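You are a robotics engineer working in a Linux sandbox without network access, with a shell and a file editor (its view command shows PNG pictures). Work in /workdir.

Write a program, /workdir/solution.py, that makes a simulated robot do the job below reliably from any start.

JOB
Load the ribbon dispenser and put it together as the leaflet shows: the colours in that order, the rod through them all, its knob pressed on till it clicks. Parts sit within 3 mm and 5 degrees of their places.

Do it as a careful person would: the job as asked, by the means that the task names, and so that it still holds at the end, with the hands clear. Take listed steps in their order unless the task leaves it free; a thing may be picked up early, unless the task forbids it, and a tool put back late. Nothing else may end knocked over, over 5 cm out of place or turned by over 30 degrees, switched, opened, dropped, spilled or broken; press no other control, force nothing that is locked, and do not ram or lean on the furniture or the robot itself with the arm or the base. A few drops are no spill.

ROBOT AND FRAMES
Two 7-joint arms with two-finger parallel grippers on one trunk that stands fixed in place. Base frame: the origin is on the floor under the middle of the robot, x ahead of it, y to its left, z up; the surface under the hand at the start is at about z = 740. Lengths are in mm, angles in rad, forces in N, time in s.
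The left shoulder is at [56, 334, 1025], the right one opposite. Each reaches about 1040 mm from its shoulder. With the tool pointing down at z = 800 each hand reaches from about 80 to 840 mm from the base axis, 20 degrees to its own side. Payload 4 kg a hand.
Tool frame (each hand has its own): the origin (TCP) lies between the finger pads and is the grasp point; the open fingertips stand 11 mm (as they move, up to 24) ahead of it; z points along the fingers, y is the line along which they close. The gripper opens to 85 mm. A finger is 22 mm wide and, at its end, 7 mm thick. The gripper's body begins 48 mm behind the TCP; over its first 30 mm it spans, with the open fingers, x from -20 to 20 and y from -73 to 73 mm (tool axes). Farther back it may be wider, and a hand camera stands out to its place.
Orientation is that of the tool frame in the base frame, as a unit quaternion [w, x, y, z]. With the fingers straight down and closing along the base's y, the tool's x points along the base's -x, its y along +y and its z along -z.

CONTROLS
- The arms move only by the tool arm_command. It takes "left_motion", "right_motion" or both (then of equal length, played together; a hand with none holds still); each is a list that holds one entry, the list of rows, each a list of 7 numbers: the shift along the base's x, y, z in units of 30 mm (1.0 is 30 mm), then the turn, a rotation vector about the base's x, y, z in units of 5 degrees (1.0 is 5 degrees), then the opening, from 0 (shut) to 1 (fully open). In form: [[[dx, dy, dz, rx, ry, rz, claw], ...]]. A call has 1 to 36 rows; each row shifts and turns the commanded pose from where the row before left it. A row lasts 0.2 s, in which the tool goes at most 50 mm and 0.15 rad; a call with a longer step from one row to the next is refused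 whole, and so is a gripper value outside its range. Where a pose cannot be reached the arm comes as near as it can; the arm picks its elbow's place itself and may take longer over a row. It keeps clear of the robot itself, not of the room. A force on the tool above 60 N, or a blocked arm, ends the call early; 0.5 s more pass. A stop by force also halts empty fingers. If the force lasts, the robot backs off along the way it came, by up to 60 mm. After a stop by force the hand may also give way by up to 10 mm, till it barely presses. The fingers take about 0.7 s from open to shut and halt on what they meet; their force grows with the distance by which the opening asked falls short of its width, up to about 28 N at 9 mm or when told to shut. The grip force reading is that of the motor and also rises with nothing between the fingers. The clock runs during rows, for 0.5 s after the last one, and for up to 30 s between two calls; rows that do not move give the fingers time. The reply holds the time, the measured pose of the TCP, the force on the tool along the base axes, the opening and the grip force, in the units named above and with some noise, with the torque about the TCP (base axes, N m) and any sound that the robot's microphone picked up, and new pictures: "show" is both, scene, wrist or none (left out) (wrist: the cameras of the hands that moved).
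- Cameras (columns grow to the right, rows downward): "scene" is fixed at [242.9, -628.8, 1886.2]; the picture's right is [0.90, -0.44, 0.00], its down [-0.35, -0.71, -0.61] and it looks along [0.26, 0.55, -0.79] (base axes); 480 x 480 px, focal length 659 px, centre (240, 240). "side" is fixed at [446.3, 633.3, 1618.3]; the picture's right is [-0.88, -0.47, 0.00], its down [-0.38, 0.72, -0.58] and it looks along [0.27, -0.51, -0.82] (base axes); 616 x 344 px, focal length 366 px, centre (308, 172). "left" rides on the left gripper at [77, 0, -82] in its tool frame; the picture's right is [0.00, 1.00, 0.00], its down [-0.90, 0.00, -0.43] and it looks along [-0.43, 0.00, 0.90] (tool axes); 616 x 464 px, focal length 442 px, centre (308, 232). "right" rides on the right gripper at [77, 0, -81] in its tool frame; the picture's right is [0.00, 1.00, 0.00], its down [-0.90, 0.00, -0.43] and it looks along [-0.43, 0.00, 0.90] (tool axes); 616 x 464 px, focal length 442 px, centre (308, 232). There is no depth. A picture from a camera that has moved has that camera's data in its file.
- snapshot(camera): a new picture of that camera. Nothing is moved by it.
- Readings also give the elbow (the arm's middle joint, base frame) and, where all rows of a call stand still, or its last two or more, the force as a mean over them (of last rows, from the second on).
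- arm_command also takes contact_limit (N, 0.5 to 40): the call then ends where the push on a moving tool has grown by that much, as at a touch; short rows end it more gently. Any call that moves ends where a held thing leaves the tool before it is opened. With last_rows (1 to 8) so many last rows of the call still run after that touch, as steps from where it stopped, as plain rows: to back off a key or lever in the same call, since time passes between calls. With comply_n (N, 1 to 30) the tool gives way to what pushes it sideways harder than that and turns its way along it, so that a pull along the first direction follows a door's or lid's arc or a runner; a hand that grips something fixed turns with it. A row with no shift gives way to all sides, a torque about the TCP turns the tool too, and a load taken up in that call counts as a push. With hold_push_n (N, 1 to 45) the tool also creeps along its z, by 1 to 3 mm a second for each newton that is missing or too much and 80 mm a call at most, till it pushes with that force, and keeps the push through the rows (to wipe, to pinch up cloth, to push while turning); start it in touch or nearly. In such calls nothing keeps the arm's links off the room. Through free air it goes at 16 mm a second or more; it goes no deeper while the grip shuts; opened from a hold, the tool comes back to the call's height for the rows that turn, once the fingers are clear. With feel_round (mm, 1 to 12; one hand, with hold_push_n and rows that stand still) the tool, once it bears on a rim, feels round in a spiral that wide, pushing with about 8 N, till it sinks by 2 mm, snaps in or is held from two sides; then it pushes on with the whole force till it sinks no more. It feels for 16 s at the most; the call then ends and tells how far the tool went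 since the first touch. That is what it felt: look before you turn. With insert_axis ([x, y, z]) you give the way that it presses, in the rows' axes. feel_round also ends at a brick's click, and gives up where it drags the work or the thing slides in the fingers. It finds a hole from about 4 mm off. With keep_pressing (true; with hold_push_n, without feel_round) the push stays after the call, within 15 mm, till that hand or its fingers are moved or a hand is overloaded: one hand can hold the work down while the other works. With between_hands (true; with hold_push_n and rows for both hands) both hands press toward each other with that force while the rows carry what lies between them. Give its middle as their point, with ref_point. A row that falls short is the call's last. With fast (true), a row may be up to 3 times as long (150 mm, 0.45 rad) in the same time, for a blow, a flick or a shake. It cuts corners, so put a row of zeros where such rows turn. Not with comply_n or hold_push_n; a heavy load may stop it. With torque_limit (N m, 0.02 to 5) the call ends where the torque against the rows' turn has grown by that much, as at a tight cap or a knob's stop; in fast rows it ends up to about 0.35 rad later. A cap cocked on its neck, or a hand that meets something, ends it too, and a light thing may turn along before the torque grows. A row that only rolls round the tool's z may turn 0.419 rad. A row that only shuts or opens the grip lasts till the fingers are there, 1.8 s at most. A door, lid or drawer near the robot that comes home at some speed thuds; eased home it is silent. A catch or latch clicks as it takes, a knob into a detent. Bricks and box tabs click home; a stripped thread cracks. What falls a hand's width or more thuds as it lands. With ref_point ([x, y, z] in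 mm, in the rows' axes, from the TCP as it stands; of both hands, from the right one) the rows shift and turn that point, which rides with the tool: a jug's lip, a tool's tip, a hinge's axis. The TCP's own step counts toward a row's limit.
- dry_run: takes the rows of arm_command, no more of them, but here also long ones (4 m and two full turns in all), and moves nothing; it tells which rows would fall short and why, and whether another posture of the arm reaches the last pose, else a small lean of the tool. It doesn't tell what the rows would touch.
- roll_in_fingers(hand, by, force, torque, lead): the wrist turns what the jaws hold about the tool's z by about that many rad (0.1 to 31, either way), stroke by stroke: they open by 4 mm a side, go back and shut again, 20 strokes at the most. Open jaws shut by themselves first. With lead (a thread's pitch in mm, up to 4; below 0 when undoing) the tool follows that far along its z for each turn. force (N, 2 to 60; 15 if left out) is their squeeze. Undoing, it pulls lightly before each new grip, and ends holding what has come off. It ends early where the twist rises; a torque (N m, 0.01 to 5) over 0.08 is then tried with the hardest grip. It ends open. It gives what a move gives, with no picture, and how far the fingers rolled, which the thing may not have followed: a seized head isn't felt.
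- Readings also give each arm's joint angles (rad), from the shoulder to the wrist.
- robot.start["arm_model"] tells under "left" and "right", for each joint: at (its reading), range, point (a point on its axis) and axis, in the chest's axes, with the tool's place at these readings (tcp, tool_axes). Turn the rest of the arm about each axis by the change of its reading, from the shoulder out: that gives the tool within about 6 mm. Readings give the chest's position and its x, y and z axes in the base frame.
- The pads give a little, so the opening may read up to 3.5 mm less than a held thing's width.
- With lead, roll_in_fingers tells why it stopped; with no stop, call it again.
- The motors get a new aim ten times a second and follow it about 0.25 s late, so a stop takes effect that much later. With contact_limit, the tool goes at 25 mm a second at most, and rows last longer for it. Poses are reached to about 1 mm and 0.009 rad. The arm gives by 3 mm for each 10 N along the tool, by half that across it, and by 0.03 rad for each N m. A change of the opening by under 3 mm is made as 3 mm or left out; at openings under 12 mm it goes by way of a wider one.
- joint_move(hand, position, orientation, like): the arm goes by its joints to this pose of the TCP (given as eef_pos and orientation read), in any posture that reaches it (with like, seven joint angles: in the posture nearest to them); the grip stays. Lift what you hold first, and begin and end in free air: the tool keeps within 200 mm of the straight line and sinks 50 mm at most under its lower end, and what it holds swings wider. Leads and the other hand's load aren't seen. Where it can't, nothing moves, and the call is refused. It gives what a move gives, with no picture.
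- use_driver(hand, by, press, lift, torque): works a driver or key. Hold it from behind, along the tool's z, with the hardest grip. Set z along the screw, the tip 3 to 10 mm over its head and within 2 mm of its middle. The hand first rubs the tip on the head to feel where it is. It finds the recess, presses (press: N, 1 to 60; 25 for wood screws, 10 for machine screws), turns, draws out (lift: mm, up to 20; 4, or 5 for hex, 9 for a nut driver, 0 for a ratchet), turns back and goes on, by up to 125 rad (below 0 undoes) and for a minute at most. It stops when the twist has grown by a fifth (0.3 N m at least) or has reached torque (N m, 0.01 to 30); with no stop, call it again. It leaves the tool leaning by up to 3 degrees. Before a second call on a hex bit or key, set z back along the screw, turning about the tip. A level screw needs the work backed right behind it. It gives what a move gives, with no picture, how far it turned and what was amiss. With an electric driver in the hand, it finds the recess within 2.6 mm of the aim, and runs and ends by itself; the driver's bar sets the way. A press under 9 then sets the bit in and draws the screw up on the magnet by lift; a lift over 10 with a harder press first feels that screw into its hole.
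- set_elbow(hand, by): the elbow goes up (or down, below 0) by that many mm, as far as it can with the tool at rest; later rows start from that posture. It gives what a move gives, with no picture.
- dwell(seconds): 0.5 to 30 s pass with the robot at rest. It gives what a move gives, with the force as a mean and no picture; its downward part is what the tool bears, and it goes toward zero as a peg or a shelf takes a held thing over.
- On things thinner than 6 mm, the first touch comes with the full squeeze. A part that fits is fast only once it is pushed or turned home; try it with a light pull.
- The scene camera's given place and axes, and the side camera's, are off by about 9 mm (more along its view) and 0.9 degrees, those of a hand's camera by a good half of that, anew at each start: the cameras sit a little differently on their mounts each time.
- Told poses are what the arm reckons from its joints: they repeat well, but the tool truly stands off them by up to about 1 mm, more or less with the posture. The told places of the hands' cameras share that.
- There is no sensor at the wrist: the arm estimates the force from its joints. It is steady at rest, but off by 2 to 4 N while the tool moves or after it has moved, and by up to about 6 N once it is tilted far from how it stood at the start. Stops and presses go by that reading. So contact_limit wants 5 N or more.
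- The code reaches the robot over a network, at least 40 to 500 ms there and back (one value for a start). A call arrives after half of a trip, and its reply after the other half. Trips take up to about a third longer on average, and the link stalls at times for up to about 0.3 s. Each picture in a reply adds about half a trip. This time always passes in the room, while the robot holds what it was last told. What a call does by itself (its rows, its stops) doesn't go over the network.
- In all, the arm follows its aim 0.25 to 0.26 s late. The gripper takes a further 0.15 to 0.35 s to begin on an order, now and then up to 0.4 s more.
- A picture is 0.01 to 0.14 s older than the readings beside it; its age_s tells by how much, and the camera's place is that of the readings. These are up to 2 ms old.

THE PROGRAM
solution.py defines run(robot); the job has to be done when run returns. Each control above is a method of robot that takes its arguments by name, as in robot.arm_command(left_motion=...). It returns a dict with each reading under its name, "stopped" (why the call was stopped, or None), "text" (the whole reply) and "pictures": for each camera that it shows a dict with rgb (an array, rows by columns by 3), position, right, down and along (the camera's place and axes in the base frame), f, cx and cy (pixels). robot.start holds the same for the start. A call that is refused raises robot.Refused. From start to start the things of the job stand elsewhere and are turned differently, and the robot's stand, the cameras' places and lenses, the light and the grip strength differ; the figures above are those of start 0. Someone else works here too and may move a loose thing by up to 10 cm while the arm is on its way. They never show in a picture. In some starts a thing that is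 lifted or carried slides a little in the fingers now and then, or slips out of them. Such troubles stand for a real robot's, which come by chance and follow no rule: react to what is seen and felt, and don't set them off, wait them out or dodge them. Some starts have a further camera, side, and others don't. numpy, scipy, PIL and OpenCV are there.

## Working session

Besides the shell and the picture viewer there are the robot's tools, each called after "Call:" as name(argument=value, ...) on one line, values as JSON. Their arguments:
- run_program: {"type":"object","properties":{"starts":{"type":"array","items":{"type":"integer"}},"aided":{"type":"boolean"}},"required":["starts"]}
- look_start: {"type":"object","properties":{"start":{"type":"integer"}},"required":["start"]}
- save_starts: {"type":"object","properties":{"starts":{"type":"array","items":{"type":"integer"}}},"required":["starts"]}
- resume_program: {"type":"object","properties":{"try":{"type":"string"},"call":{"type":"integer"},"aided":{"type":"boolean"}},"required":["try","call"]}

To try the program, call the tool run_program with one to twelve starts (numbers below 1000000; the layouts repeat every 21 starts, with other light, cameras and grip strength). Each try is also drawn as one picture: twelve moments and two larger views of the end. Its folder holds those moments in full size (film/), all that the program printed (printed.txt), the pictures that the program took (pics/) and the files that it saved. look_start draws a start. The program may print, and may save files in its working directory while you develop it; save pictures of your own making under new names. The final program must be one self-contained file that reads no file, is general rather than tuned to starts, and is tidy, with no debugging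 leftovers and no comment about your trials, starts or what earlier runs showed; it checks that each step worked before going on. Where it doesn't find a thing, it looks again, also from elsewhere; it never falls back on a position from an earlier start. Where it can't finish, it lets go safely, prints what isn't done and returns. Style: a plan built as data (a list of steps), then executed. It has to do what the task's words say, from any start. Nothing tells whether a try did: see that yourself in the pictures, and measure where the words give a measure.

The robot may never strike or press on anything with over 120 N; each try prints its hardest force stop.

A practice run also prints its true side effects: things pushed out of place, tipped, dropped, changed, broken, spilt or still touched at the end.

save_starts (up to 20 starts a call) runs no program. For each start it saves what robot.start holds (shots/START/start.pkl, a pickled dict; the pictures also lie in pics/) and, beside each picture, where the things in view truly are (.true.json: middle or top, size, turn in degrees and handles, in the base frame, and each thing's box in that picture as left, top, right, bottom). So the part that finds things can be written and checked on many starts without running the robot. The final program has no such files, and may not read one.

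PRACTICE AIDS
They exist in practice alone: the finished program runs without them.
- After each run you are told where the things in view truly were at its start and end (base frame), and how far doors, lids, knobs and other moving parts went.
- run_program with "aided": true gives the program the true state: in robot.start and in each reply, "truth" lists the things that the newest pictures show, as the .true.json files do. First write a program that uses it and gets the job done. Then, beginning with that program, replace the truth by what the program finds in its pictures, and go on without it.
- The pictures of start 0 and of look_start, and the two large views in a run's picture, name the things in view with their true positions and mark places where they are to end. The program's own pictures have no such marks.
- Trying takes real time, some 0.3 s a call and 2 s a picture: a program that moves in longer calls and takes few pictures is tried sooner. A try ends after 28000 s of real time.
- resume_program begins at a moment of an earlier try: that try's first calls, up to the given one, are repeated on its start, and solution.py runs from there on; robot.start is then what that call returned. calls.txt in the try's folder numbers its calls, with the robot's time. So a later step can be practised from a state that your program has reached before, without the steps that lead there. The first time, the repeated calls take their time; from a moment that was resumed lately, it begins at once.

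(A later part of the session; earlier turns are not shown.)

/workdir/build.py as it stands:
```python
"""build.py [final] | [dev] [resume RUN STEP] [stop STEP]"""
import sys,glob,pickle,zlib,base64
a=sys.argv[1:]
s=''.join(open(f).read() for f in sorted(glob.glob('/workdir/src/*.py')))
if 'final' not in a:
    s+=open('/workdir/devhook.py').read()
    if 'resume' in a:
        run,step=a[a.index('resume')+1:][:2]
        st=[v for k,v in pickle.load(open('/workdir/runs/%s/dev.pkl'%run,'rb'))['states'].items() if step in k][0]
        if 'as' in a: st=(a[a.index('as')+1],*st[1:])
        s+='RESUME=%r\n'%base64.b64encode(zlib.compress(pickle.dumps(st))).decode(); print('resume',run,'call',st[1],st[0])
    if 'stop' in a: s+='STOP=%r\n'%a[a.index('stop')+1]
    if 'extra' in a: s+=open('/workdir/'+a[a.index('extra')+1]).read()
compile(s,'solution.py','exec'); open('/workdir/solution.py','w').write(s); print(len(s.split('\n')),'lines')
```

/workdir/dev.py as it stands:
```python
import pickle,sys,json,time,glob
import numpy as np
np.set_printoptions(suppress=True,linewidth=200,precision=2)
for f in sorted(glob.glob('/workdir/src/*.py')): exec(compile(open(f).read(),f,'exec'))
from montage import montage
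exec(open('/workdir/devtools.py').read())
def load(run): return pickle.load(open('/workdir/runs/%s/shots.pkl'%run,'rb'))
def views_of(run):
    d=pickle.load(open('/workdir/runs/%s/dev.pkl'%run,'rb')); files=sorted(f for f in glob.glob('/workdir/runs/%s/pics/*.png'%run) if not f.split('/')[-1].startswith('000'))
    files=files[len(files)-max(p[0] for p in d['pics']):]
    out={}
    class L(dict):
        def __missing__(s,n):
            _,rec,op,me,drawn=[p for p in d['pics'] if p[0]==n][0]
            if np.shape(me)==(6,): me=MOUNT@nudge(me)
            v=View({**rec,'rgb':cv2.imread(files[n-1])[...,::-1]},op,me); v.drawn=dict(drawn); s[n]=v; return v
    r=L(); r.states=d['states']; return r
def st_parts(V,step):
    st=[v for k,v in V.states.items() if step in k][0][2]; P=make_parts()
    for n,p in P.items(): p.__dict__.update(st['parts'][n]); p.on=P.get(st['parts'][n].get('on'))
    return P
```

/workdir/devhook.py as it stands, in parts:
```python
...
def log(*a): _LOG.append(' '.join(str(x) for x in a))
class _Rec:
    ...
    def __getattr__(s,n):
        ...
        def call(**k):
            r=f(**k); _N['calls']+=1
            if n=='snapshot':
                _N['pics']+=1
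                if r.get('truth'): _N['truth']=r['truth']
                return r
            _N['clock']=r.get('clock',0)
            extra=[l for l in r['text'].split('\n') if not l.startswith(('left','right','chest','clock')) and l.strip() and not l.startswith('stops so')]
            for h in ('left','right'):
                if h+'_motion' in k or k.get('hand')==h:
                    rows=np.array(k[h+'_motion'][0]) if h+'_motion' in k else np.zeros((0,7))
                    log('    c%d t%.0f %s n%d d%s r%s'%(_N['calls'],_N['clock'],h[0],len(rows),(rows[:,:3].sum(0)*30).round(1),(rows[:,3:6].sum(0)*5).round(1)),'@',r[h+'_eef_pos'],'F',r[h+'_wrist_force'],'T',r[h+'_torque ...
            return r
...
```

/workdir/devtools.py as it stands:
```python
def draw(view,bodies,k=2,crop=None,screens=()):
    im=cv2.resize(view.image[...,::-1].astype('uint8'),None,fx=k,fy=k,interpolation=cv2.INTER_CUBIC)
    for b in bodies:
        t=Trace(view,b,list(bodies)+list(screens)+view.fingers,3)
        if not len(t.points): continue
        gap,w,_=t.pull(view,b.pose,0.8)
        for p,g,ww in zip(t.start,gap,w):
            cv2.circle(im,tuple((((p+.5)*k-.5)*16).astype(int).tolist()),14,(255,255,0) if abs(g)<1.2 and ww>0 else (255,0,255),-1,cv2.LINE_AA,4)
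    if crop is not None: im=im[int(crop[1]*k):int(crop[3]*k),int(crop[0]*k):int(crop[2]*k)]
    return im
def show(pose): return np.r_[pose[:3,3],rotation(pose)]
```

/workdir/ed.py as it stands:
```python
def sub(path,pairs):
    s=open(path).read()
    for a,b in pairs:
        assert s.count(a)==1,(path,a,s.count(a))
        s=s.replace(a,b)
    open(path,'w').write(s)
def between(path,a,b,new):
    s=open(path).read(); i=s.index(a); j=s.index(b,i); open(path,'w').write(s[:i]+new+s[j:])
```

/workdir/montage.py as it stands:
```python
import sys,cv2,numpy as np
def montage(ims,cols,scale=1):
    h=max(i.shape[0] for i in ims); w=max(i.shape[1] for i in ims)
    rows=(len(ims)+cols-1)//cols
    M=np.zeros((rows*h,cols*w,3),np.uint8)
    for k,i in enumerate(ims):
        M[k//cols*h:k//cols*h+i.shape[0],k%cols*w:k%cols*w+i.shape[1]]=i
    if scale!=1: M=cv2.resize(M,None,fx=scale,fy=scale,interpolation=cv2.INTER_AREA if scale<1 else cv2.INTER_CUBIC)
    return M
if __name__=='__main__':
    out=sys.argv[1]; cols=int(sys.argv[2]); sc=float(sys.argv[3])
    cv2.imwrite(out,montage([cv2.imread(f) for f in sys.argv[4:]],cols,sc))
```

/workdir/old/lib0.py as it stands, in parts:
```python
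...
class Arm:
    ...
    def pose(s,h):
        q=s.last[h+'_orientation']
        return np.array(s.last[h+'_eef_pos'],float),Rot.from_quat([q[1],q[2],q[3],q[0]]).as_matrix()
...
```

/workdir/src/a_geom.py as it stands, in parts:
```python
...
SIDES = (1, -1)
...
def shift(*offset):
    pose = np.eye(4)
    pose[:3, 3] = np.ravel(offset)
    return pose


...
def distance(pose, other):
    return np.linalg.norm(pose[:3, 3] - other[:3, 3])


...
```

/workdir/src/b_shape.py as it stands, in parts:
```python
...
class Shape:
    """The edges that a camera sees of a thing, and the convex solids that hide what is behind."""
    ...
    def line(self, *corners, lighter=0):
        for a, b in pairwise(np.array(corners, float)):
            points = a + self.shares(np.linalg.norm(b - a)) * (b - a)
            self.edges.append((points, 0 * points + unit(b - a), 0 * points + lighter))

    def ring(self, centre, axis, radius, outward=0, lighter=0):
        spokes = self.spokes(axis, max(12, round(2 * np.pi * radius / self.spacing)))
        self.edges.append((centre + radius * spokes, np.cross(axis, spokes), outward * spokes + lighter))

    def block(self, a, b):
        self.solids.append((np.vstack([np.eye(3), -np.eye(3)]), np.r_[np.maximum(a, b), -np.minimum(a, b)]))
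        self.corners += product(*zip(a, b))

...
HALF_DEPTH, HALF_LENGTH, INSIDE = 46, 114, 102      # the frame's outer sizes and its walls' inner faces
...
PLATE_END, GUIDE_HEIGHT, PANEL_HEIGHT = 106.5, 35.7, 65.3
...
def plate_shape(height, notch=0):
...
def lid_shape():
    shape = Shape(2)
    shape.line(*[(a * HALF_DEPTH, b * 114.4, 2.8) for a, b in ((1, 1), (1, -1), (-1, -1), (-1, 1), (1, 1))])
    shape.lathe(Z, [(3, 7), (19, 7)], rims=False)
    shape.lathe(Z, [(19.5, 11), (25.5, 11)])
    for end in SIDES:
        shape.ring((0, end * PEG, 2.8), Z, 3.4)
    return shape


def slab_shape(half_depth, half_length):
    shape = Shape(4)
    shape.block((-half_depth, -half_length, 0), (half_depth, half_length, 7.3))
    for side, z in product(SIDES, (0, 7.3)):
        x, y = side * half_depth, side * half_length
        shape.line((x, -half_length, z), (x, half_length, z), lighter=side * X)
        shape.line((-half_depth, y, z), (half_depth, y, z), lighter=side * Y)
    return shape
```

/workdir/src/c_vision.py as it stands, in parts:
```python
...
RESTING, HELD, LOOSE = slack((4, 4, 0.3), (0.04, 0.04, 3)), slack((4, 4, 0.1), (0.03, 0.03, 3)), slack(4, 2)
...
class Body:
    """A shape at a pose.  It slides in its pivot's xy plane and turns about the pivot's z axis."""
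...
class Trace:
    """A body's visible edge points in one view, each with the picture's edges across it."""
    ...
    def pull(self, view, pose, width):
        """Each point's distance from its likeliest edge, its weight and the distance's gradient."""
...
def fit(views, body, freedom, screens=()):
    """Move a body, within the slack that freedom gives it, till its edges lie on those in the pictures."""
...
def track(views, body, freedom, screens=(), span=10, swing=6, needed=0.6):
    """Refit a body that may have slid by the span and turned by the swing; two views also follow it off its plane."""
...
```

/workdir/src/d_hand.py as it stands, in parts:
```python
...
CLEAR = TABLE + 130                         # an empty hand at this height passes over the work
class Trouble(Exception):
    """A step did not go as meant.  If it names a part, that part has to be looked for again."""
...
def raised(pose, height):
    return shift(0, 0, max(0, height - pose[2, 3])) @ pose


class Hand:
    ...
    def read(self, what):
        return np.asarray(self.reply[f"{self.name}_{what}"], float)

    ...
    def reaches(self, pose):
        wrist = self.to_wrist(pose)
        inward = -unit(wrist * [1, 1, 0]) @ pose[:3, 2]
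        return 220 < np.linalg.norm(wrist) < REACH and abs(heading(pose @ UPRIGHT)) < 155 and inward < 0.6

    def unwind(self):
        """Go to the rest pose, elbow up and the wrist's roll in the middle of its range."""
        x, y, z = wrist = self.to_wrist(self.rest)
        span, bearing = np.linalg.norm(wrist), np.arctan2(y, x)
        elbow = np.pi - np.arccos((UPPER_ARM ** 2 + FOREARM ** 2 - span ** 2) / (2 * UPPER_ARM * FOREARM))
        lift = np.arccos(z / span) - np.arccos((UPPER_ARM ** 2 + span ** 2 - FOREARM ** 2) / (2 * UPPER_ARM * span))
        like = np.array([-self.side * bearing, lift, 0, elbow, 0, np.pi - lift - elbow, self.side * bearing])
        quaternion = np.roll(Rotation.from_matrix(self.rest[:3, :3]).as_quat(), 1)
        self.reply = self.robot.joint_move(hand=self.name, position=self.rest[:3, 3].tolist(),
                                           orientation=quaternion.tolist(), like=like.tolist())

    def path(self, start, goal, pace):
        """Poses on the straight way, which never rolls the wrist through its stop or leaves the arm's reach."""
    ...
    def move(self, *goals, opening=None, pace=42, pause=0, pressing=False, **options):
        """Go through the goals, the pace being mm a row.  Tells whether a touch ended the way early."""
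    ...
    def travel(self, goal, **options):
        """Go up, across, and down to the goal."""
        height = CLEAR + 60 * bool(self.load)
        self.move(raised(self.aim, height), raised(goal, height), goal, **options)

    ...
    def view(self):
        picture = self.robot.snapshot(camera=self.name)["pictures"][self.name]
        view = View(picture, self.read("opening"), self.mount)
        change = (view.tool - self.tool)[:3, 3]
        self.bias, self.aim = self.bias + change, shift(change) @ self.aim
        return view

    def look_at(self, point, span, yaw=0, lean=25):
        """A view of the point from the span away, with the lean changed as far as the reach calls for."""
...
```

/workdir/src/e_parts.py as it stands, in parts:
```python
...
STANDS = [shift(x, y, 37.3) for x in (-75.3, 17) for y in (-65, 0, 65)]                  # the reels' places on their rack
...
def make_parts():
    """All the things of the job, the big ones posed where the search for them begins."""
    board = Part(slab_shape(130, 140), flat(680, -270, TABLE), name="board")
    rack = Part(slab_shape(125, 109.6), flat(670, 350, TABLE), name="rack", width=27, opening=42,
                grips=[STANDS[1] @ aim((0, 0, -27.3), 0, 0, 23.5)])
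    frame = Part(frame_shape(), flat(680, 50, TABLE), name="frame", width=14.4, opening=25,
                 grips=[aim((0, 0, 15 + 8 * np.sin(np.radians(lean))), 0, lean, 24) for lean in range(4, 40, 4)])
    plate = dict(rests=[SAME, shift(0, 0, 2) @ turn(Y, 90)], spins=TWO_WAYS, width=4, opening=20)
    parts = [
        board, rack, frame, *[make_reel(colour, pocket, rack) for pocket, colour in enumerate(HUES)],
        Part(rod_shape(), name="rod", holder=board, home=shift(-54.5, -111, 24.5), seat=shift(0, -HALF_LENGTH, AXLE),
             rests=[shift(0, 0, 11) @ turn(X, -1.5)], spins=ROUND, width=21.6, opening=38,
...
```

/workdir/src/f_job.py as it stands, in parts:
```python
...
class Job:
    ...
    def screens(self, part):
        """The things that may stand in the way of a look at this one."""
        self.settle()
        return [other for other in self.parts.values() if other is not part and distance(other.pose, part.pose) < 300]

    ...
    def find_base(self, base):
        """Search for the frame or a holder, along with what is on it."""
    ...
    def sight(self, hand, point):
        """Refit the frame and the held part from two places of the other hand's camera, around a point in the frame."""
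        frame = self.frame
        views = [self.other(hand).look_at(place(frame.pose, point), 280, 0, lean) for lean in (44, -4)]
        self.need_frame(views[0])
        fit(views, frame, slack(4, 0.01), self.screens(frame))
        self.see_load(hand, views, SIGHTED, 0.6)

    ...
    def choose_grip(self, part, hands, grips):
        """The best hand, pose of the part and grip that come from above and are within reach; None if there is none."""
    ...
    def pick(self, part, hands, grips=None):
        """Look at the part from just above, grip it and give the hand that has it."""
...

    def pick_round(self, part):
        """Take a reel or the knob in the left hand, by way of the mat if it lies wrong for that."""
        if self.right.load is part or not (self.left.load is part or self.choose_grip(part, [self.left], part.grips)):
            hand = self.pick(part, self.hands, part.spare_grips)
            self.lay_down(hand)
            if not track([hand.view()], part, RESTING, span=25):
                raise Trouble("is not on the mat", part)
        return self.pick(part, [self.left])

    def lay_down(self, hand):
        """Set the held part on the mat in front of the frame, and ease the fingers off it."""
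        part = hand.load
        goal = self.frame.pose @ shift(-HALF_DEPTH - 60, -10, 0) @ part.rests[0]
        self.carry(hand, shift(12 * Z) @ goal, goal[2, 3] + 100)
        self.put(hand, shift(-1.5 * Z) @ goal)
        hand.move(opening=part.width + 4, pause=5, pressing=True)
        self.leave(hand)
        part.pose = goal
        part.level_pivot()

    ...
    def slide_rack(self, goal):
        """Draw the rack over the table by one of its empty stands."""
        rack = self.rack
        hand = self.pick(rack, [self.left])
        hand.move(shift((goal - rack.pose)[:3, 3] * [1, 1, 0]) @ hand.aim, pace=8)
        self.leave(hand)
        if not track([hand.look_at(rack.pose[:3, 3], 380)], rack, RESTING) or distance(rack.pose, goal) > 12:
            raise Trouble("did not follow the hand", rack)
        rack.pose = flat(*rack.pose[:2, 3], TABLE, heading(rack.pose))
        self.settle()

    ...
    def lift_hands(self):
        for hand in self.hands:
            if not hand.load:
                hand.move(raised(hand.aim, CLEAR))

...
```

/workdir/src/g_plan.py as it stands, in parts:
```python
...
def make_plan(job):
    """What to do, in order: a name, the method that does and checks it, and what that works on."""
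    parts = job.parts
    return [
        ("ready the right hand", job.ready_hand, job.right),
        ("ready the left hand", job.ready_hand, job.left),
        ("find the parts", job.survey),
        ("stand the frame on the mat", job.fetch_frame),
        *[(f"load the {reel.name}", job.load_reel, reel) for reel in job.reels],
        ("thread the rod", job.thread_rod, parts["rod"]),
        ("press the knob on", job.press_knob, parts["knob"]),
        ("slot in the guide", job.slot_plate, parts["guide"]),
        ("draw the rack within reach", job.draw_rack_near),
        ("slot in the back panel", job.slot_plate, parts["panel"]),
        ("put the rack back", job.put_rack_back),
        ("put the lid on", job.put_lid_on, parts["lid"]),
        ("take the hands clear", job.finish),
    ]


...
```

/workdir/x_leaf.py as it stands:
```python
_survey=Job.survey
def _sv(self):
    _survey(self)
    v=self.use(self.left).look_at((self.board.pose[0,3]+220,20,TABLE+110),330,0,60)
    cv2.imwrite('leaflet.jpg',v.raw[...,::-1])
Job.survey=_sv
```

Call:
run_program(starts=[6,7,8])

```text
start 6: the program ran to its end; ended at 650 s after 293 calls; force stops 0; side effects: none; picture: runs/025_start6/film.png
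truly, at the start (base frame, mm): dispenser frame middle [649.0, -44.0, 782.0], turned -73.0 degrees; ribbon reel middle [692.0, 226.0, 777.0], turned 178.0 degrees; ribbon reel middle [598.0, 164.0, 777.0], turned 178.0 degrees; ribbon reel middle [690.0, 161.0, 777.0], turned 178.0 degrees; ribbon reel middle [603.0, 294.0, 777.0], turned 178.0 degrees; ribbon reel middle [695.0, 291.0, 777.0], turned 178.0 degrees; ribbon reel middle [600.0, 229.0, 777.0], turned 178.0 degrees; back panel middle [775.0, 222.0, 781.0], turned -92.0 degrees; notched guide middle [709.0, -356.0, 766.0], turned -91.0 degrees; reel rod middle [659.0, -355.0, 764.0], turned -1.0 degrees; dispenser lid middle [792.0, -358.0, 773.0], turned -91.0 degrees; end knob middle [608.0, -354.0, 759.0], turned 179.0 degrees; reel rack middle [675.0, 226.0, 752.0], turned -92.0 degrees; rod board middle [714.0, -357.0, 752.0], turned -91.0 degrees
truly, at the end (base frame, mm): dispenser frame middle [499.0, -55.0, 782.0], turned -90.0 degrees; ribbon reel middle [499.0, 30.0, 781.0], turned -180.0 degrees; ribbon reel middle [499.0, -3.0, 781.0], turned 180.0 degrees; ribbon reel middle [500.0, -38.0, 781.0], turned -180.0 degrees; ribbon reel middle [499.0, -71.0, 781.0], turned 180.0 degrees; ribbon reel middle [499.0, -105.0, 781.0], turned -180.0 degrees; ribbon reel middle [499.0, -139.0, 781.0], turned 180.0 degrees; back panel middle [536.0, -54.0, 785.0], turned -90.0 degrees; notched guide middle [462.0, -55.0, 770.0], turned -90.0 degrees; reel rod middle [498.0, -58.0, 780.0], turned 0.0 degrees; dispenser lid middle [499.0, -55.0, 831.0], turned -90.0 degrees; end knob middle [499.0, 70.0, 780.0], turned 0.0 degrees; reel rack middle [675.0, 227.0, 752.0], turned -92.0 degrees; rod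 board middle [715.0, -356.0, 752.0], turned -91.0 degrees
[p46 c234] draw the rack within reach: the rack did not follow the hand
The dispenser is loaded and put together.
calls 293 pics 60 clock 650 real 820

start 7: the program ran to its end; ended at 444 s after 236 calls; force stops 0; side effects: none; picture: runs/025_start7/film.png
truly, at the start (base frame, mm): dispenser frame middle [686.0, 93.0, 782.0], turned -93.0 degrees; ribbon reel middle [694.0, 460.0, 777.0], turned -163.0 degrees; ribbon reel middle [626.0, 371.0, 777.0], turned -163.0 degrees; ribbon reel middle [713.0, 398.0, 777.0], turned -163.0 degrees; ribbon reel middle [587.0, 495.0, 777.0], turned -163.0 degrees; ribbon reel middle [675.0, 522.0, 777.0], turned -163.0 degrees; ribbon reel middle [606.0, 433.0, 777.0], turned -163.0 degrees; back panel middle [773.0, 485.0, 781.0], turned -73.0 degrees; notched guide middle [707.0, -191.0, 766.0], turned -91.0 degrees; reel rod middle [658.0, -190.0, 764.0], turned -1.0 degrees; dispenser lid middle [790.0, -193.0, 773.0], turned -91.0 degrees; end knob middle [607.0, -188.0, 759.0], turned 179.0 degrees; reel rack middle [678.0, 455.0, 752.0], turned -73.0 degrees; rod board middle [712.0, -191.0, 752.0], turned -91.0 degrees
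truly, at the end (base frame, mm): dispenser frame middle [501.0, -7.0, 782.0], turned -89.0 degrees; ribbon reel middle [500.0, 79.0, 781.0], turned -179.0 degrees; ribbon reel middle [501.0, 44.0, 781.0], turned 1.0 degrees; ribbon reel middle [501.0, 11.0, 781.0], turned -179.0 degrees; ribbon reel middle [501.0, -23.0, 781.0], turned -179.0 degrees; ribbon reel middle [503.0, -57.0, 781.0], turned -179.0 degrees; ribbon reel middle [502.0, -91.0, 781.0], turned -179.0 degrees; back panel middle [714.0, 484.0, 781.0], turned -73.0 degrees; notched guide middle [464.0, -7.0, 770.0], turned -89.0 degrees; reel rod middle [501.0, -10.0, 780.0], turned 1.0 degrees; dispenser lid middle [790.0, -192.0, 773.0], turned -91.0 degrees; reel rack middle [619.0, 454.0, 752.0], turned -72.0 degrees; rod board middle [711.0, -191.0, 752.0], turned -91.0 degrees
[p42 c217] slot in the back panel: the left arm was held up: out of reach
[p42 c220] slot in the back panel: the left arm was held up: out of reach
[p42 c223] slot in the back panel: the left arm was held up: out of reach
[p42 c226] slot in the back panel: the left arm was held up: out of reach
[p42 c229] slot in the back panel: the left arm was held up: out of reach
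[p42 c232] slot in the back panel: the left arm was held up: out of reach
Not done: slot in the back panel; put the rack back; put the lid on
calls 236 pics 42 clock 444 real 496

start 8: the program ran to its end; ended at 395 s after 203 calls; force stops 0; side effects: none; picture: runs/025_start8/film.png
truly, at the start (base frame, mm): dispenser frame middle [636.0, 54.0, 782.0], turned -87.0 degrees; ribbon reel middle [646.0, 412.0, 777.0], turned 177.0 degrees; ribbon reel middle [550.0, 352.0, 777.0], turned 177.0 degrees; ribbon reel middle [642.0, 347.0, 777.0], turned 177.0 degrees; ribbon reel middle [558.0, 482.0, 777.0], turned 177.0 degrees; ribbon reel middle [650.0, 477.0, 777.0], turned 177.0 degrees; ribbon reel middle [554.0, 417.0, 777.0], turned 177.0 degrees; back panel middle [729.0, 407.0, 781.0], turned -93.0 degrees; notched guide middle [655.0, -225.0, 766.0], turned -90.0 degrees; reel rod middle [606.0, -225.0, 764.0], turned 0.0 degrees; dispenser lid middle [738.0, -225.0, 773.0], turned -90.0 degrees; end knob middle [555.0, -225.0, 759.0], turned 180.0 degrees; reel rack middle [629.0, 413.0, 752.0], turned -93.0 degrees
truly, at the end (base frame, mm): dispenser frame middle [451.0, 3.0, 782.0], turned -90.0 degrees; ribbon reel middle [450.0, 88.0, 781.0], turned -180.0 degrees; ribbon reel middle [450.0, 53.0, 781.0], turned -180.0 degrees; ribbon reel middle [450.0, 20.0, 781.0], turned -180.0 degrees; ribbon reel middle [451.0, -14.0, 781.0], turned 1.0 degrees; ribbon reel middle [450.0, -49.0, 781.0], turned -180.0 degrees; ribbon reel middle [450.0, -82.0, 781.0], turned -180.0 degrees; back panel middle [727.0, 407.0, 781.0], turned -93.0 degrees; notched guide middle [656.0, -225.0, 766.0], turned -90.0 degrees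; reel rod middle [450.0, -1.0, 780.0], turned 0.0 degrees; dispenser lid middle [738.0, -225.0, 773.0], turned -90.0 degrees; end knob middle [556.0, -225.0, 759.0], turned 0.0 degrees; reel rack middle [627.0, 413.0, 752.0], turned -93.0 degrees; rod board middle [661.0, -225.0, 752.0], turned -90.0 degrees
[p33 c148] press the knob on: the knob is not between the fingers
[rec p34 c154] press the knob on: the right arm was held up: out of reach
[rec p35 c159] press the knob on: the right arm was held up: out of reach
[rec p36 c164] press the knob on: the right arm was held up: out of reach
[p40 c179] press the knob on: the knob is not between the fingers
[p46 c199] press the knob on: the knob is not between the fingers
Not done: press the knob on; slot in the guide; draw the rack within reach; slot in the back panel; put the rack back; put the lid on
calls 203 pics 46 clock 395 real 380
```

```bash
cd /workdir && ./L 025_start6 "draw the rack" 190; echo; ./L 025_start7 "slot in the back" 230 | head -12; echo; ./L 025_start8 "press the knob" 200; ./L 025_start8 "recover press" 260
```

```text
== draw the rack within reach (call 223, t506)
 c224 t510 r n16 d[-33.6 -295. 128.6] r[2.9 3.3 90.] @ [429.9, -351.4, 1019.3] F [0.6, -0.1, 2.6] o 12.2 
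 c225 t513 l n7 d[97.1 131.5 -153.] r[-0.1 -4. -2.1] @ [601.0, 230.0, 843.3] F [0.3, 1.0, 0.7] o 42.6 
 fit p45 rack OK m0.68 n108 [675.56 224.88 740.05 -0. -0. -1.93] moved [0.51 -1.76 0.05 -0. -0. 0.21]
 c227 t515 l n1 d[0.2 -1.6 -35.3] r[-0. -0. 0.2] @ [600.9, 228.4, 808.0] F [0.1, 1.7, -0.1] o 42.6 
 c228 t518 l n5 d[-0. -0. -35.] @ [600.7, 228.0, 773.5] F [-0.2, 0.8, 1.3] o 42.6 {'cl': 8} 
 c229 t520 l n1 d[0. 0. 0.] @ [600.9, 228.2, 773.8] F [0.6, 1.4, 2.3] o 27.4 
 c230 t522 l n7 d[-48.4 2. 0.] @ [552.8, 230.3, 773.9] F [1.3, 1.7, -1.7] o 27.4 
 c231 t523 l n1 d[0. 0. 0.] @ [552.5, 230.2, 773.9] F [0.5, 1.3, -2.0] o 42.2 
 c232 t525 l n2 d[0. 0. 70.] @ [552.4, 230.6, 844.1] F [-0.8, 0.7, 0.2] o 42.2 
 c233 t527 l n6 d[13.2 -2.7 170.9] r[-0.4 -25. 1.9] @ [565.6, 227.6, 1015.5] F [0.0, 1.1, -0.2] o 85.1 
 fit p46 rack FAIL m0.54 n234 [627.58 226.74 740.45 -0. -0.23 -1.83] moved [0. 0. 0. 0. -0. -0.]
!! TROUBLE the rack did not follow the hand

== slot in the back panel (call 216, t418)
 c217 t425 l n21 d[156.1 29. -122.] r[-17.4 12.7 107.5] @ [705.1, 478.6, 898.5] F [-1.8, 1.1, 0.5] o 19.7 
!! TROUBLE the left arm was held up: out of reach

== press the knob on (call 141, t270)
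 c142 t275 r n20 d[-20.5 -215.6 158.] r[-22.2 -22.3 89.8] @ [430.7, -350.7, 1019.6] F [0.4, -0.2, 0.0] o 37.5 
 c143 t280 l n21 d[160.6 -212.5 -120.8] r[-26.1 26.1 90.] @ [556.6, -212.3, 846.4] F [-0.8, -0.9, 1.1] o 36.5 
 fit p33 knob OK m0.85 n120 [554.65 -235.58 759.12 0. 0. 0.88] moved [-0.48 -0.06 0.12 0. 0. 0.87]
 c145 t282 l n1 d[-1.8 -0. -35.6] r[0. 0. 0.8] @ [554.7, -213.2, 813.6] F [1.1, -0.7, 1.6] o 36.5 
 c146 t284 l n5 d[0. 0.6 -37.8] @ [554.0, -211.0, 773.0] F [-0.9, -1.6, 0.7] o 36.5 {'cl': 8} 
 c147 t285 l n1 d[0. 0. 0.] @ [554.5, -211.8, 773.7] F [-2.0, -1.1, 1.1] o 26.5 
 c148 t286 l n1 d[0. 0. 0.] @ [554.7, -211.3, 772.8] F [-1.4, -0.5, 0.3] o 36.5 
!! TROUBLE the knob is not between the fingers
== recover press the knob on#148
 c149 t287 l n3 d[0. 0. 96.1] @ [554.4, -211.4, 868.9] F [-0.6, -1.7, -0.3] o 36.5 
 c150 t288 r n1 d[0. 0. 0.] @ [430.8, -350.4, 1019.4] F [0.1, -0.8, 0.4] o 37.5 
 c151 t292 l n18 d[-124.3 562.7 150.2] r[10.3 -10.1 -90.9] @ [429.1, 351.9, 1019.1] F [0.1, -0.9, 1.3] o 36.5 
 c152 t295 r n6 d[59.3 114.6 34.1] r[0. -25. 0.] @ [490.0, -235.4, 1053.4] F [0.0, -2.2, 1.4] o 85.3 
 c154 t302 r n6 d[-45.4 9.4 -140.6] r[0. -19. -0.] @ [447.6, -226.8, 923.6] F [0.0, -0.5, 1.9] o 85.3 
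!! TROUBLE the right arm was held up: out of reach
```

```bash
cd /workdir && python - <<'EOF'
import pickle
s=pickle.load(open('shots/7/start.pkl','rb'))
for h in ('left','right'):
    m=s['arm_model'][h]
    J=m['joints'] if isinstance(m,dict) and 'joints' in m else m
    print(h,[j['range'] for j in J] if isinstance(J,list) else str(m)[:600])
EOF
grep -h "c217 \|c220 " runs/025_start7/log.txt | cut -c1-400; grep -h "c154 " runs/025_start8/log.txt | cut -c1-400
cat > x1.py <<'EOF'
def _r2(robot):
    print(robot.start['left_joint angles'],robot.start['left_elbow'],robot.start['left_eef_pos'],robot.start['left_orientation'])
    print(robot.start['text'][-500:])
    print(robot.dry_run(left_motion=[[[0.4,0.3,-0.2,0,0,0,0.3]]])['text'][-500:])
run=_r2
EOF
python build.py extra x1.py
```

```text
left {'at': [0.33091, 0.37874, 0.699, 1.64951, -0.25761, 1.20777, -2.71626], 'range': [[-3.05433, 3.05433], [-2.19911, 2.19911], [-3.05433, 3.05433], [0.03491, 2.53073], [-3.05433, 3.05433], [-2.04204, 2.04204], [-3.05433, 3.05433]], 'point': [[60.0, 330.0, -128.4], [61.7, 335.1, 0.0], [137.4, 315.8, 195.5], [213.0, 284.7, 389.4], [392.5, 359.2, 313.9], [482.8, 399.9, 276.2], [482.8, 399.8, 108.8]], 'axis': [[0.0, 0.0, -1.0], [0.3249, 0.9457, 0.0], [0.3497, -0.1202, 0.9291], [-0.3167, 0.9182, 0.2379], [0.8515, 0.3857, -0.3552], [-0.4127, 0.9109, -0.0002], [0.0001, -0.0002, -1.0]], 'slides': [False,
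right {'at': [0.23021, 0.36634, -0.44104, 1.34251, 0.15289, 1.46887, 2.47994], 'range': [[-3.05433, 3.05433], [-2.19911, 2.19911], [-3.05433, 3.05433], [0.03491, 2.53073], [-3.05433, 3.05433], [-2.04204, 2.04204], [-3.05433, 3.05433]], 'point': [[60.0, -330.0, -128.4], [61.2, -335.2, 0.0], [136.1, -324.2, 196.4], [205.7, -302.0, 393.8], [365.4, -169.6, 373.0], [448.5, -104.8, 362.0], [447.9, -104.7, 194.5]], 'axis': [[0.0, 0.0, 1.0], [-0.2282, 0.9736, 0.0], [-0.3488, -0.0817, -0.9336], [-0.5944, 0.7895, 0.1529], [-0.7848, -0.611, 0.1044], [-0.6142, 0.7891, 0.0014], [0.0029, 0.0005, 1.0]], 'slides': 
    c217 t425 l n21 d[ 156.1   29.  -122. ] r[-17.4  12.7 107.5] @ [705.1, 478.6, 898.5] F [-1.8, 1.1, 0.5] T [-0.24, -0.18, -0.07] o 19.7  
    c220 t427 l n3 d[ 7.7  3.5 -5.8] r[-0.9  0.   5.2] @ [706.0, 479.0, 897.9] F [-1.1, -1.5, 1.6] T [0.21, -0.09, -0.02] o 19.7  
    c154 t302 r n6 d[ -45.4    9.4 -140.6] r[  0. -19.  -0.] @ [447.6, -226.8, 923.6] F [0.0, -0.5, 1.9] T [0.2, 0.3, -0.02] o 85.3  
1396 lines
```

Call:
resume_program(try="025_start7", call=217)

```text
start 7: the program ran to its end; ended at 425 s after 1 calls; force stops 0; side effects: none; picture: runs/026_start7/film.png
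truly, at the start (base frame, mm): dispenser frame middle [686.0, 93.0, 782.0], turned -93.0 degrees; ribbon reel middle [694.0, 460.0, 777.0], turned -163.0 degrees; ribbon reel middle [626.0, 371.0, 777.0], turned -163.0 degrees; ribbon reel middle [713.0, 398.0, 777.0], turned -163.0 degrees; ribbon reel middle [587.0, 495.0, 777.0], turned -163.0 degrees; ribbon reel middle [675.0, 522.0, 777.0], turned -163.0 degrees; ribbon reel middle [606.0, 433.0, 777.0], turned -163.0 degrees; back panel middle [773.0, 485.0, 781.0], turned -73.0 degrees; notched guide middle [707.0, -191.0, 766.0], turned -91.0 degrees; reel rod middle [658.0, -190.0, 764.0], turned -1.0 degrees; dispenser lid middle [790.0, -193.0, 773.0], turned -91.0 degrees; end knob middle [607.0, -188.0, 759.0], turned 179.0 degrees; reel rack middle [678.0, 455.0, 752.0], turned -73.0 degrees; rod board middle [712.0, -191.0, 752.0], turned -91.0 degrees
truly, at the end (base frame, mm): dispenser frame middle [501.0, -7.0, 782.0], turned -89.0 degrees; ribbon reel middle [500.0, 79.0, 781.0], turned -179.0 degrees; ribbon reel middle [501.0, 44.0, 781.0], turned 1.0 degrees; ribbon reel middle [501.0, 11.0, 781.0], turned -179.0 degrees; ribbon reel middle [501.0, -23.0, 781.0], turned -179.0 degrees; ribbon reel middle [503.0, -57.0, 781.0], turned -179.0 degrees; ribbon reel middle [502.0, -91.0, 781.0], turned -179.0 degrees; back panel middle [714.0, 484.0, 781.0], turned -73.0 degrees; notched guide middle [464.0, -7.0, 770.0], turned -89.0 degrees; reel rod middle [501.0, -10.0, 780.0], turned 1.0 degrees; dispenser lid middle [790.0, -192.0, 773.0], turned -91.0 degrees; reel rack middle [619.0, 454.0, 752.0], turned -72.0 degrees; rod board middle [711.0, -191.0, 752.0], turned -91.0 degrees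; ribbon dispenser leaflet middle [960.0, 130.0, 873.0], turned -90.0 degrees
[-3.06, -1.307, -1.449, 0.719, -1.466, 1.836, -1.112] [465.9, 285.0, 1128.2] [705.2, 478.6, 898.5] [-0.008, 0.629, 0.777, 0.007]
); short by 11.0 mm and 0.105 rad)
right_eef_pos: [429.6, -349.7, 1018.9]
right_orientation: [-0.003, 1.0, 0.0, 0.0]
right_wrist_force: [0.4, -1.4, 1.5]
right_torque: [0.27, -0.03, 0.05]
right_opening: 12.0
right_grasp_force: 0.1
right_joint angles: [0.086, 0.178, 0.176, 1.752, -0.038, 1.213, 0.099]
right_elbow: [136.0, -328.9, 1439.2]
left joints allow a turn about the tool's z of: [4.189, -1.92]
chest position: [0.0, -0.0, 1024.8]
chest axes: [[1.0, 0.0, 0.0], [0.0, 1.0, 0.0], [0.0, 0.0, 1.0]]
left hand would fall short: row 1 (row 1: joint 1 at its end (1 is at the shoulder); short by 15.0 mm and 0.0 rad; another posture of the arm reaches the last pose)
```

```bash
cd /workdir && python - <<'EOF'
import cv2,numpy as np
ims=[cv2.imread(f) for f in ('runs/025_start6/f046.jpg','runs/025_start6/f045.jpg')]
cv2.imwrite('v/a.png',np.hstack([cv2.resize(i,None,fx=1.25,fy=1.25,interpolation=cv2.INTER_CUBIC) for i in ims]))
EOF
```

```text
(no output)
```

View /workdir/v/a.png

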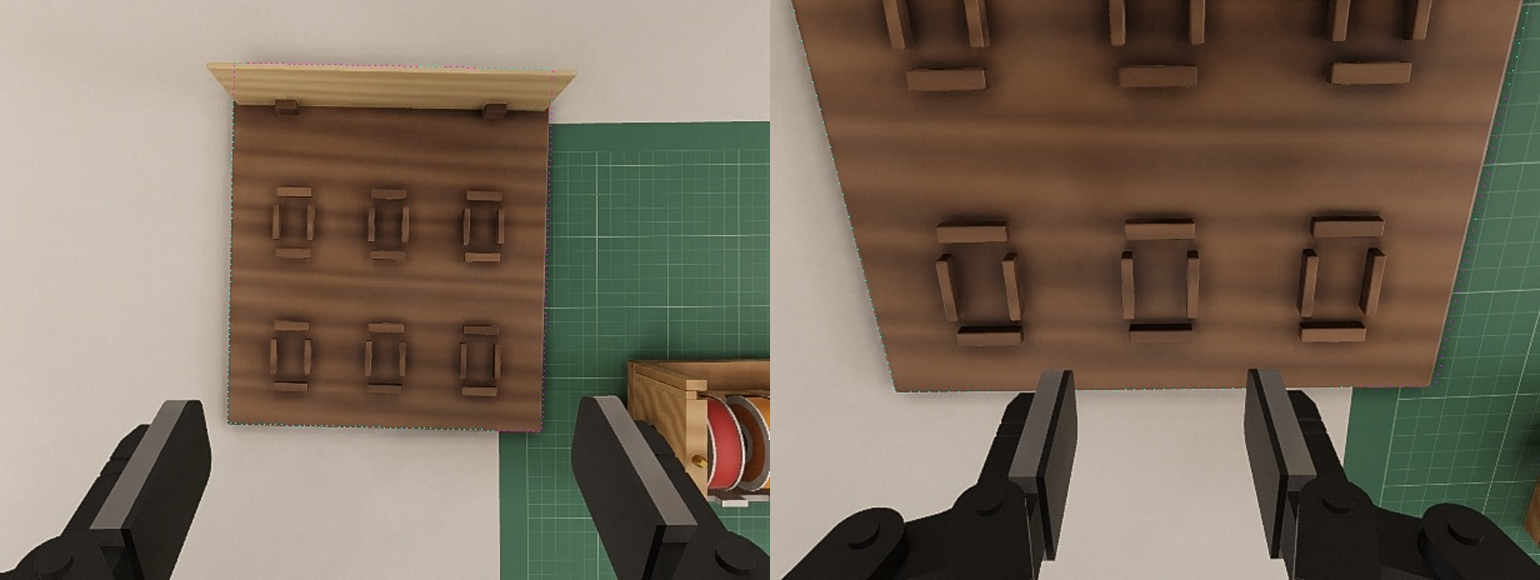

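```bash
cd /workdir && cat > t1.py <<'EOF'
exec(open('dev.py').read())
V=views_of('025_start6')
def shape(p):
    s=Shape(4)
    s.block((-125,-109.6,0),(125,109.6,7.3))
    for z in (0,7.3): s.line(*[(a*125,b*109.6,z) for a,b in ((1,1),(1,-1),(-1,-1),(-1,1),(1,1))])
    for st in STANDS:
        for side in SIDES:
            for (x0,x1,y0,y1,z) in ((-p[0],p[0],side*p[1],side*p[2],p[3]),(side*p[4],side*p[5],-p[6],p[6],p[7])):
                o=st[:3,3]*[1,1,0]
                s.line(*[o+c for c in np.array([(x0,y0,z),(x1,y0,z),(x1,y1,z),(x0,y1,z),(x0,y0,z)])])
    return s
poses={n:V[n].drawn['rack'] for n in (45,46)}
pan=lambda n:[Body(plate_shape(PANEL_HEIGHT),poses[n]@shift(99.3,0,8))]
def score(p,refit=False):
    s=shape(p); t=0
    for n in poses:
        b=Body(s,poses[n])
        if refit: fit([V[n]],b,RESTING,pan(n)); poses[n]=b.pose; print(n,round(b.match,2),b.seen,show(b.pose))
        tr=Trace(V[n],b,[b,*pan(n),*V[n].fingers],3); g,w,_=tr.pull(V[n],b.pose,0.8); t+=w.mean()
    return t
p=np.array([12,10.5,13.5,24,20,25,12.5,14.])
for it in range(4):
    for i in range(8):
        c=[p+np.eye(8)[i]*d for d in np.arange(-3,3.1,0.5)/(1+it)]; p=max(c,key=score)
    print(p,score(p,True))
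cv2.imwrite('v/a.png',np.hstack([draw(V[45],[Body(shape(p),poses[45])],2,(80,0,560,330)),draw(V[46],[Body(shape(p),poses[46])],2,(160,30,460,360),pan(46))]))
EOF
python t1.py
```

```text
45 0.61 355 [674.3  225.98 738.39  -0.01  -0.03  -1.91]
46 0.79 504 [626.63 227.37 739.67  -0.    -0.23  -1.77]
[ 9.  12.  10.5 24.5 18.5 23.  11.5 14. ] 0.8111077070094517
45 0.75 357 [674.16 225.94 738.29  -0.    -0.04  -1.93]
46 0.82 503 [626.46 227.37 739.18   0.    -0.24  -1.76]
[ 9.   11.25  9.25 25.25 18.25 23.75 12.   13.75] 1.0559188877624206
45 0.75 357 [674.14 225.93 738.27   0.    -0.05  -1.93]
46 0.82 503 [626.43 227.38 738.96   0.01  -0.24  -1.76]
[ 8.83 11.25  9.42 25.25 18.25 23.75 11.83 13.75] 1.0657188454307966
45 0.77 357 [674.12 225.92 738.26   0.01  -0.06  -1.94]
46 0.82 503 [626.44 227.38 738.86   0.01  -0.23  -1.75]
[ 8.83 11.25  9.29 25.5  18.38 23.88 11.96 13.75] 1.0737830070352694
```

View /workdir/v/a.png

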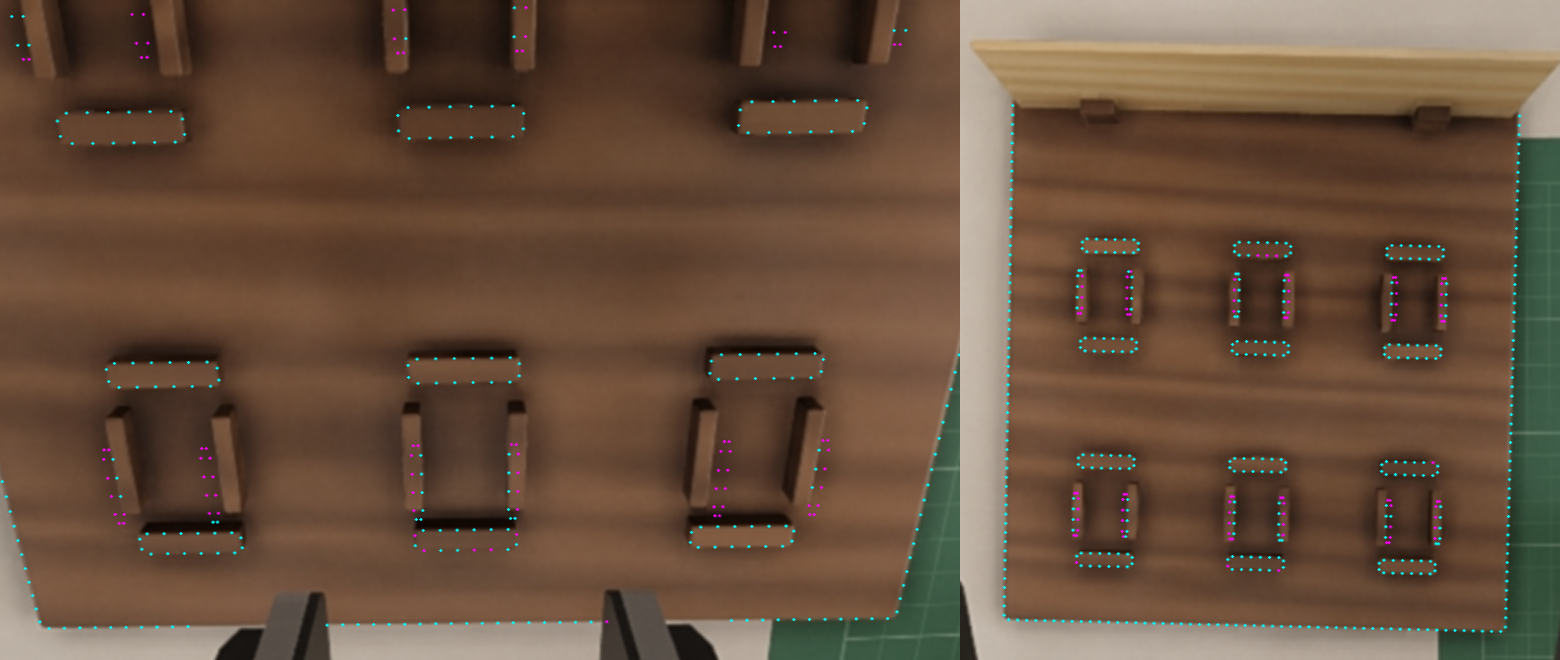

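```bash
cd /workdir && python - <<'EOF'
from ed import *
s=open('src/b_shape.py').read(); i=s.index("def slab_shape")
s=s[:i]+'''def slab_shape(half_depth, half_length, stands=()):
    shape = Shape(4)
    shape.block((-half_depth, -half_length, 0), (half_depth, half_length, 7.3))
    for z in (0, 7.3):
        shape.rectangle((0, 0, z), half_depth, half_length)
    for stand, side in product(stands, SIDES):
        shape.rectangle((stand[0, 3] + 21.1 * side, stand[1, 3], 13), 2.75, 12)
    return shape


'''
open('src/b_shape.py','w').write(s)
sub('src/b_shape.py',[
("    def ring(self,",'''    def rectangle(self, centre, half_x, half_y):
        self.line(*(centre + np.array([(a * half_x, b * half_y, 0) for a, b in ((1, 1), (1, -1), (-1, -1), (-1, 1), (1, 1))])))

    def ring(self,'''),
("    shape.line(*[(a * HALF_DEPTH, b * 114.4, 2.8) for a, b in ((1, 1), (1, -1), (-1, -1), (-1, 1), (1, 1))])\n","    shape.rectangle((0, 0, 2.8), HALF_DEPTH, 114.4)\n"),
])
sub('src/e_parts.py',[("slab_shape(125, 109.6)","slab_shape(125, 109.6, STANDS)")])
sub('src/d_hand.py',[
("return 220 < np","return 265 < np"),
('''    def unwind(self):
        """Go to the rest pose, elbow up and the wrist's roll in the middle of its range."""
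''','''    def is_wound_up(self):
        """Whether the arm has drifted into a posture that leaves its rolling joints little room."""
        return np.any(abs(self.read("joint angles")[::2]) > (1.7, 1.2, 2.2, 2.9))

    def unwind(self):
        """Go to the rest pose, elbow up and the wrist's roll in the middle of its range."""
        self.move(raised(self.aim, CLEAR + 100), pressing=True)
'''),
("like=like.tolist())\n","like=like.tolist())\n        self.aim = self.rest\n"),
("""        height = CLEAR + 60 * bool(self.load)
""","""        if not self.load and self.is_wound_up():
            self.unwind()
        height = CLEAR + 60 * bool(self.load)
"""),
])
between('src/f_job.py',"    def pick_round(","    def lay_down(",'''    def lay_out(self, part):
        """Lay a reel or the knob on the mat, turned so that the left hand can take it as it needs to."""
        hand = self.pick(part, self.hands[::-1], part.spare_grips)
        self.lay_down(hand)
        if not track([hand.view()], part, RESTING, span=25):
            raise Trouble("is not on the mat", part)

    def pick_round(self, part):
        """Take a reel or the knob in the left hand, by way of the mat if it lies wrong for that."""
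        if self.right.load is part or not (self.left.load is part or self.choose_grip(part, [self.left], part.grips)):
            self.lay_out(part)
        return self.pick(part, [self.left])

''')
sub('src/f_job.py',[
("if not track([hand.look_at(rack.pose[:3, 3], 380)], rack, RESTING) or distance(rack.pose, goal) > 12:","view = hand.look_at(rack.pose[:3, 3], 380)\n        if not track([view], rack, RESTING, self.screens(rack)) or distance(rack.pose, goal) > 12:"),
("for lean in (44, -4)]","for lean in (44, -8)]"),
("                hand.move(raised(hand.aim, CLEAR))","                hand.move(raised(hand.aim, CLEAR), pressing=True)"),
])
sub('src/g_plan.py',[("""        ("press the knob on",""","""        ("lay the knob on the mat", job.lay_out, parts["knob"]),
        ("press the knob on",""")])
sub('devhook.py',[("'o',r[h+'_opening'],","'o',r[h+'_opening'],'J',np.round(r[h+'_joint angles'],1)[[0,1,2,4,6]].tolist(),")])
EOF
sed -i 's/s\/ ?T \\\[\[^\]\]\*\\\]\/\/;/s\/ ?T \\[[^]]*\\]\/\/; s\/ J \\[[^]]*\\]\/\/;/' L; cat L | tail -1
cat > t1.py <<'EOF'
exec(open('dev.py').read())
class R: start={'chest position':[0,0,1025]}
for run in ('024_start0','024_start2','024_start3','024_start5','025_start6','025_start7','025_start8'):
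    V=views_of(run); k=0 if run<'025' else 2
    j=Job(R); out=[]
    for n,b in ((3+k,j.board),(4+k,j.rack),(5+k,j.frame)):
        j.overviews=lambda p:[(p.pose[:2,3].copy(),V[n])]
        _f=fit_best
        def fit_best(v,body,*a,**kw):
            r=_f(v,body,*a,**kw); out.append(round(body.match,2)); return r
        t=time.time(); j.find_base(b); fit_best=_f; out+=[show(b.pose)[[0,1,5]].round(1).tolist(),round(time.time()-t)]
    print(run,*out)
EOF
python t1.py
```

```text
sed -n "/== .*$2/,\$p" /workdir/runs/$1*/log.txt | awk 'NR>1&&/^(==|Traceback)/{exit}1' | grep -v '^  view' | sed -E 's/ +/ /g; s/ ?T \[[^]]*\]//; s/ J \[[^]]*\]//; s/\[ /[/g; s/ \]/]/g; s/r\[-?0\. -?0\. -?0\.\] //; s/contact_limit/cl/' | cut -c1-${3:-170}
024_start0 0.93 [710.7, -192.3, -3.2] 9 0.91 [693.9, 388.8, -11.2] 7 0.96 [683.4, 106.0, -4.1] 7
024_start2 0.92 [760.1, -175.1, -0.0] 7 0.85 [728.7, 475.3, 17.3] 7 0.84 [741.0, 151.0, 27.7] 7
024_start3 0.94 [759.7, -173.4, 0.0] 7 0.86 [740.3, 443.6, 10.7] 7 0.91 [703.1, 107.6, 18.0] 7
024_start5 0.94 [763.8, -283.5, 1.4] 7 0.9 [729.3, 357.8, -6.1] 7 0.96 [685.6, 55.0, -19.9] 7
025_start6 0.85 [714.8, -355.6, -1.3] 7 0.9 [675.1, 226.6, -2.1] 8 0.94 [649.3, -43.9, 17.6] 7
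025_start7 0.85 [711.1, -191.2, -1.4] 7 0.89 [677.9, 454.7, 17.4] 8 0.95 [685.2, 92.8, -2.9] 7
025_start8 0.87 [660.4, -225.2, 0.0] 6 0.89 [629.0, 411.0, -3.1] 7 0.93 [635.9, 52.1, 3.4] 7
```

```bash
cd /workdir && cat > score.py <<'EOF'
"""score.py RUNPREFIX: short per-run digest of the logs (low matches, unwinds, long steps)"""
import sys,glob,re
for d in sorted(glob.glob('/workdir/runs/%s*'%sys.argv[1]),key=lambda d:int(d.split('start')[-1])):
    L=open(d+'/log.txt').read().split('\n'); low=[]; unw=0; step=''; extra=[]
    for l in L:
        if l.startswith('=='): step=l[3:].split(' (')[0]
        m=re.match(r'  fit (p\d+) (.*?) (OK|FAIL) m([\d.]+) n(\d+).*moved \[(.*)\]',l)
        if m:
            mv=[float(x) for x in m[6].split()]
            big=m[2]!='?' and 'recover' not in step and (max(map(abs,mv[:3]))>5 or max(map(abs,mv[3:]))>3)
            if float(m[4])<0.66 or big: low.append('%s %s %s%s'%(m[1],m[2],m[4],' mv%s'%[round(x) for x in mv] if big else ''))
        if ' n0 d' in l: unw+=1
        for w in re.findall(r'heard: [^\'"]*',l):
            if 'snap' not in w: extra.append(l.split()[0]+' '+w[:40])
    print(d.split('/')[-1],'unwinds',unw-2,'|','; '.join(low),'|',extra)
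EOF
python score.py 025; python build.py extra x_leaf.py
```

```text
025_start6 unwinds 0 | p46 rack 0.54 | []
025_start7 unwinds 0 |  | []
025_start8 unwinds 0 | p43 knob 0.60 | []
1414 lines
```

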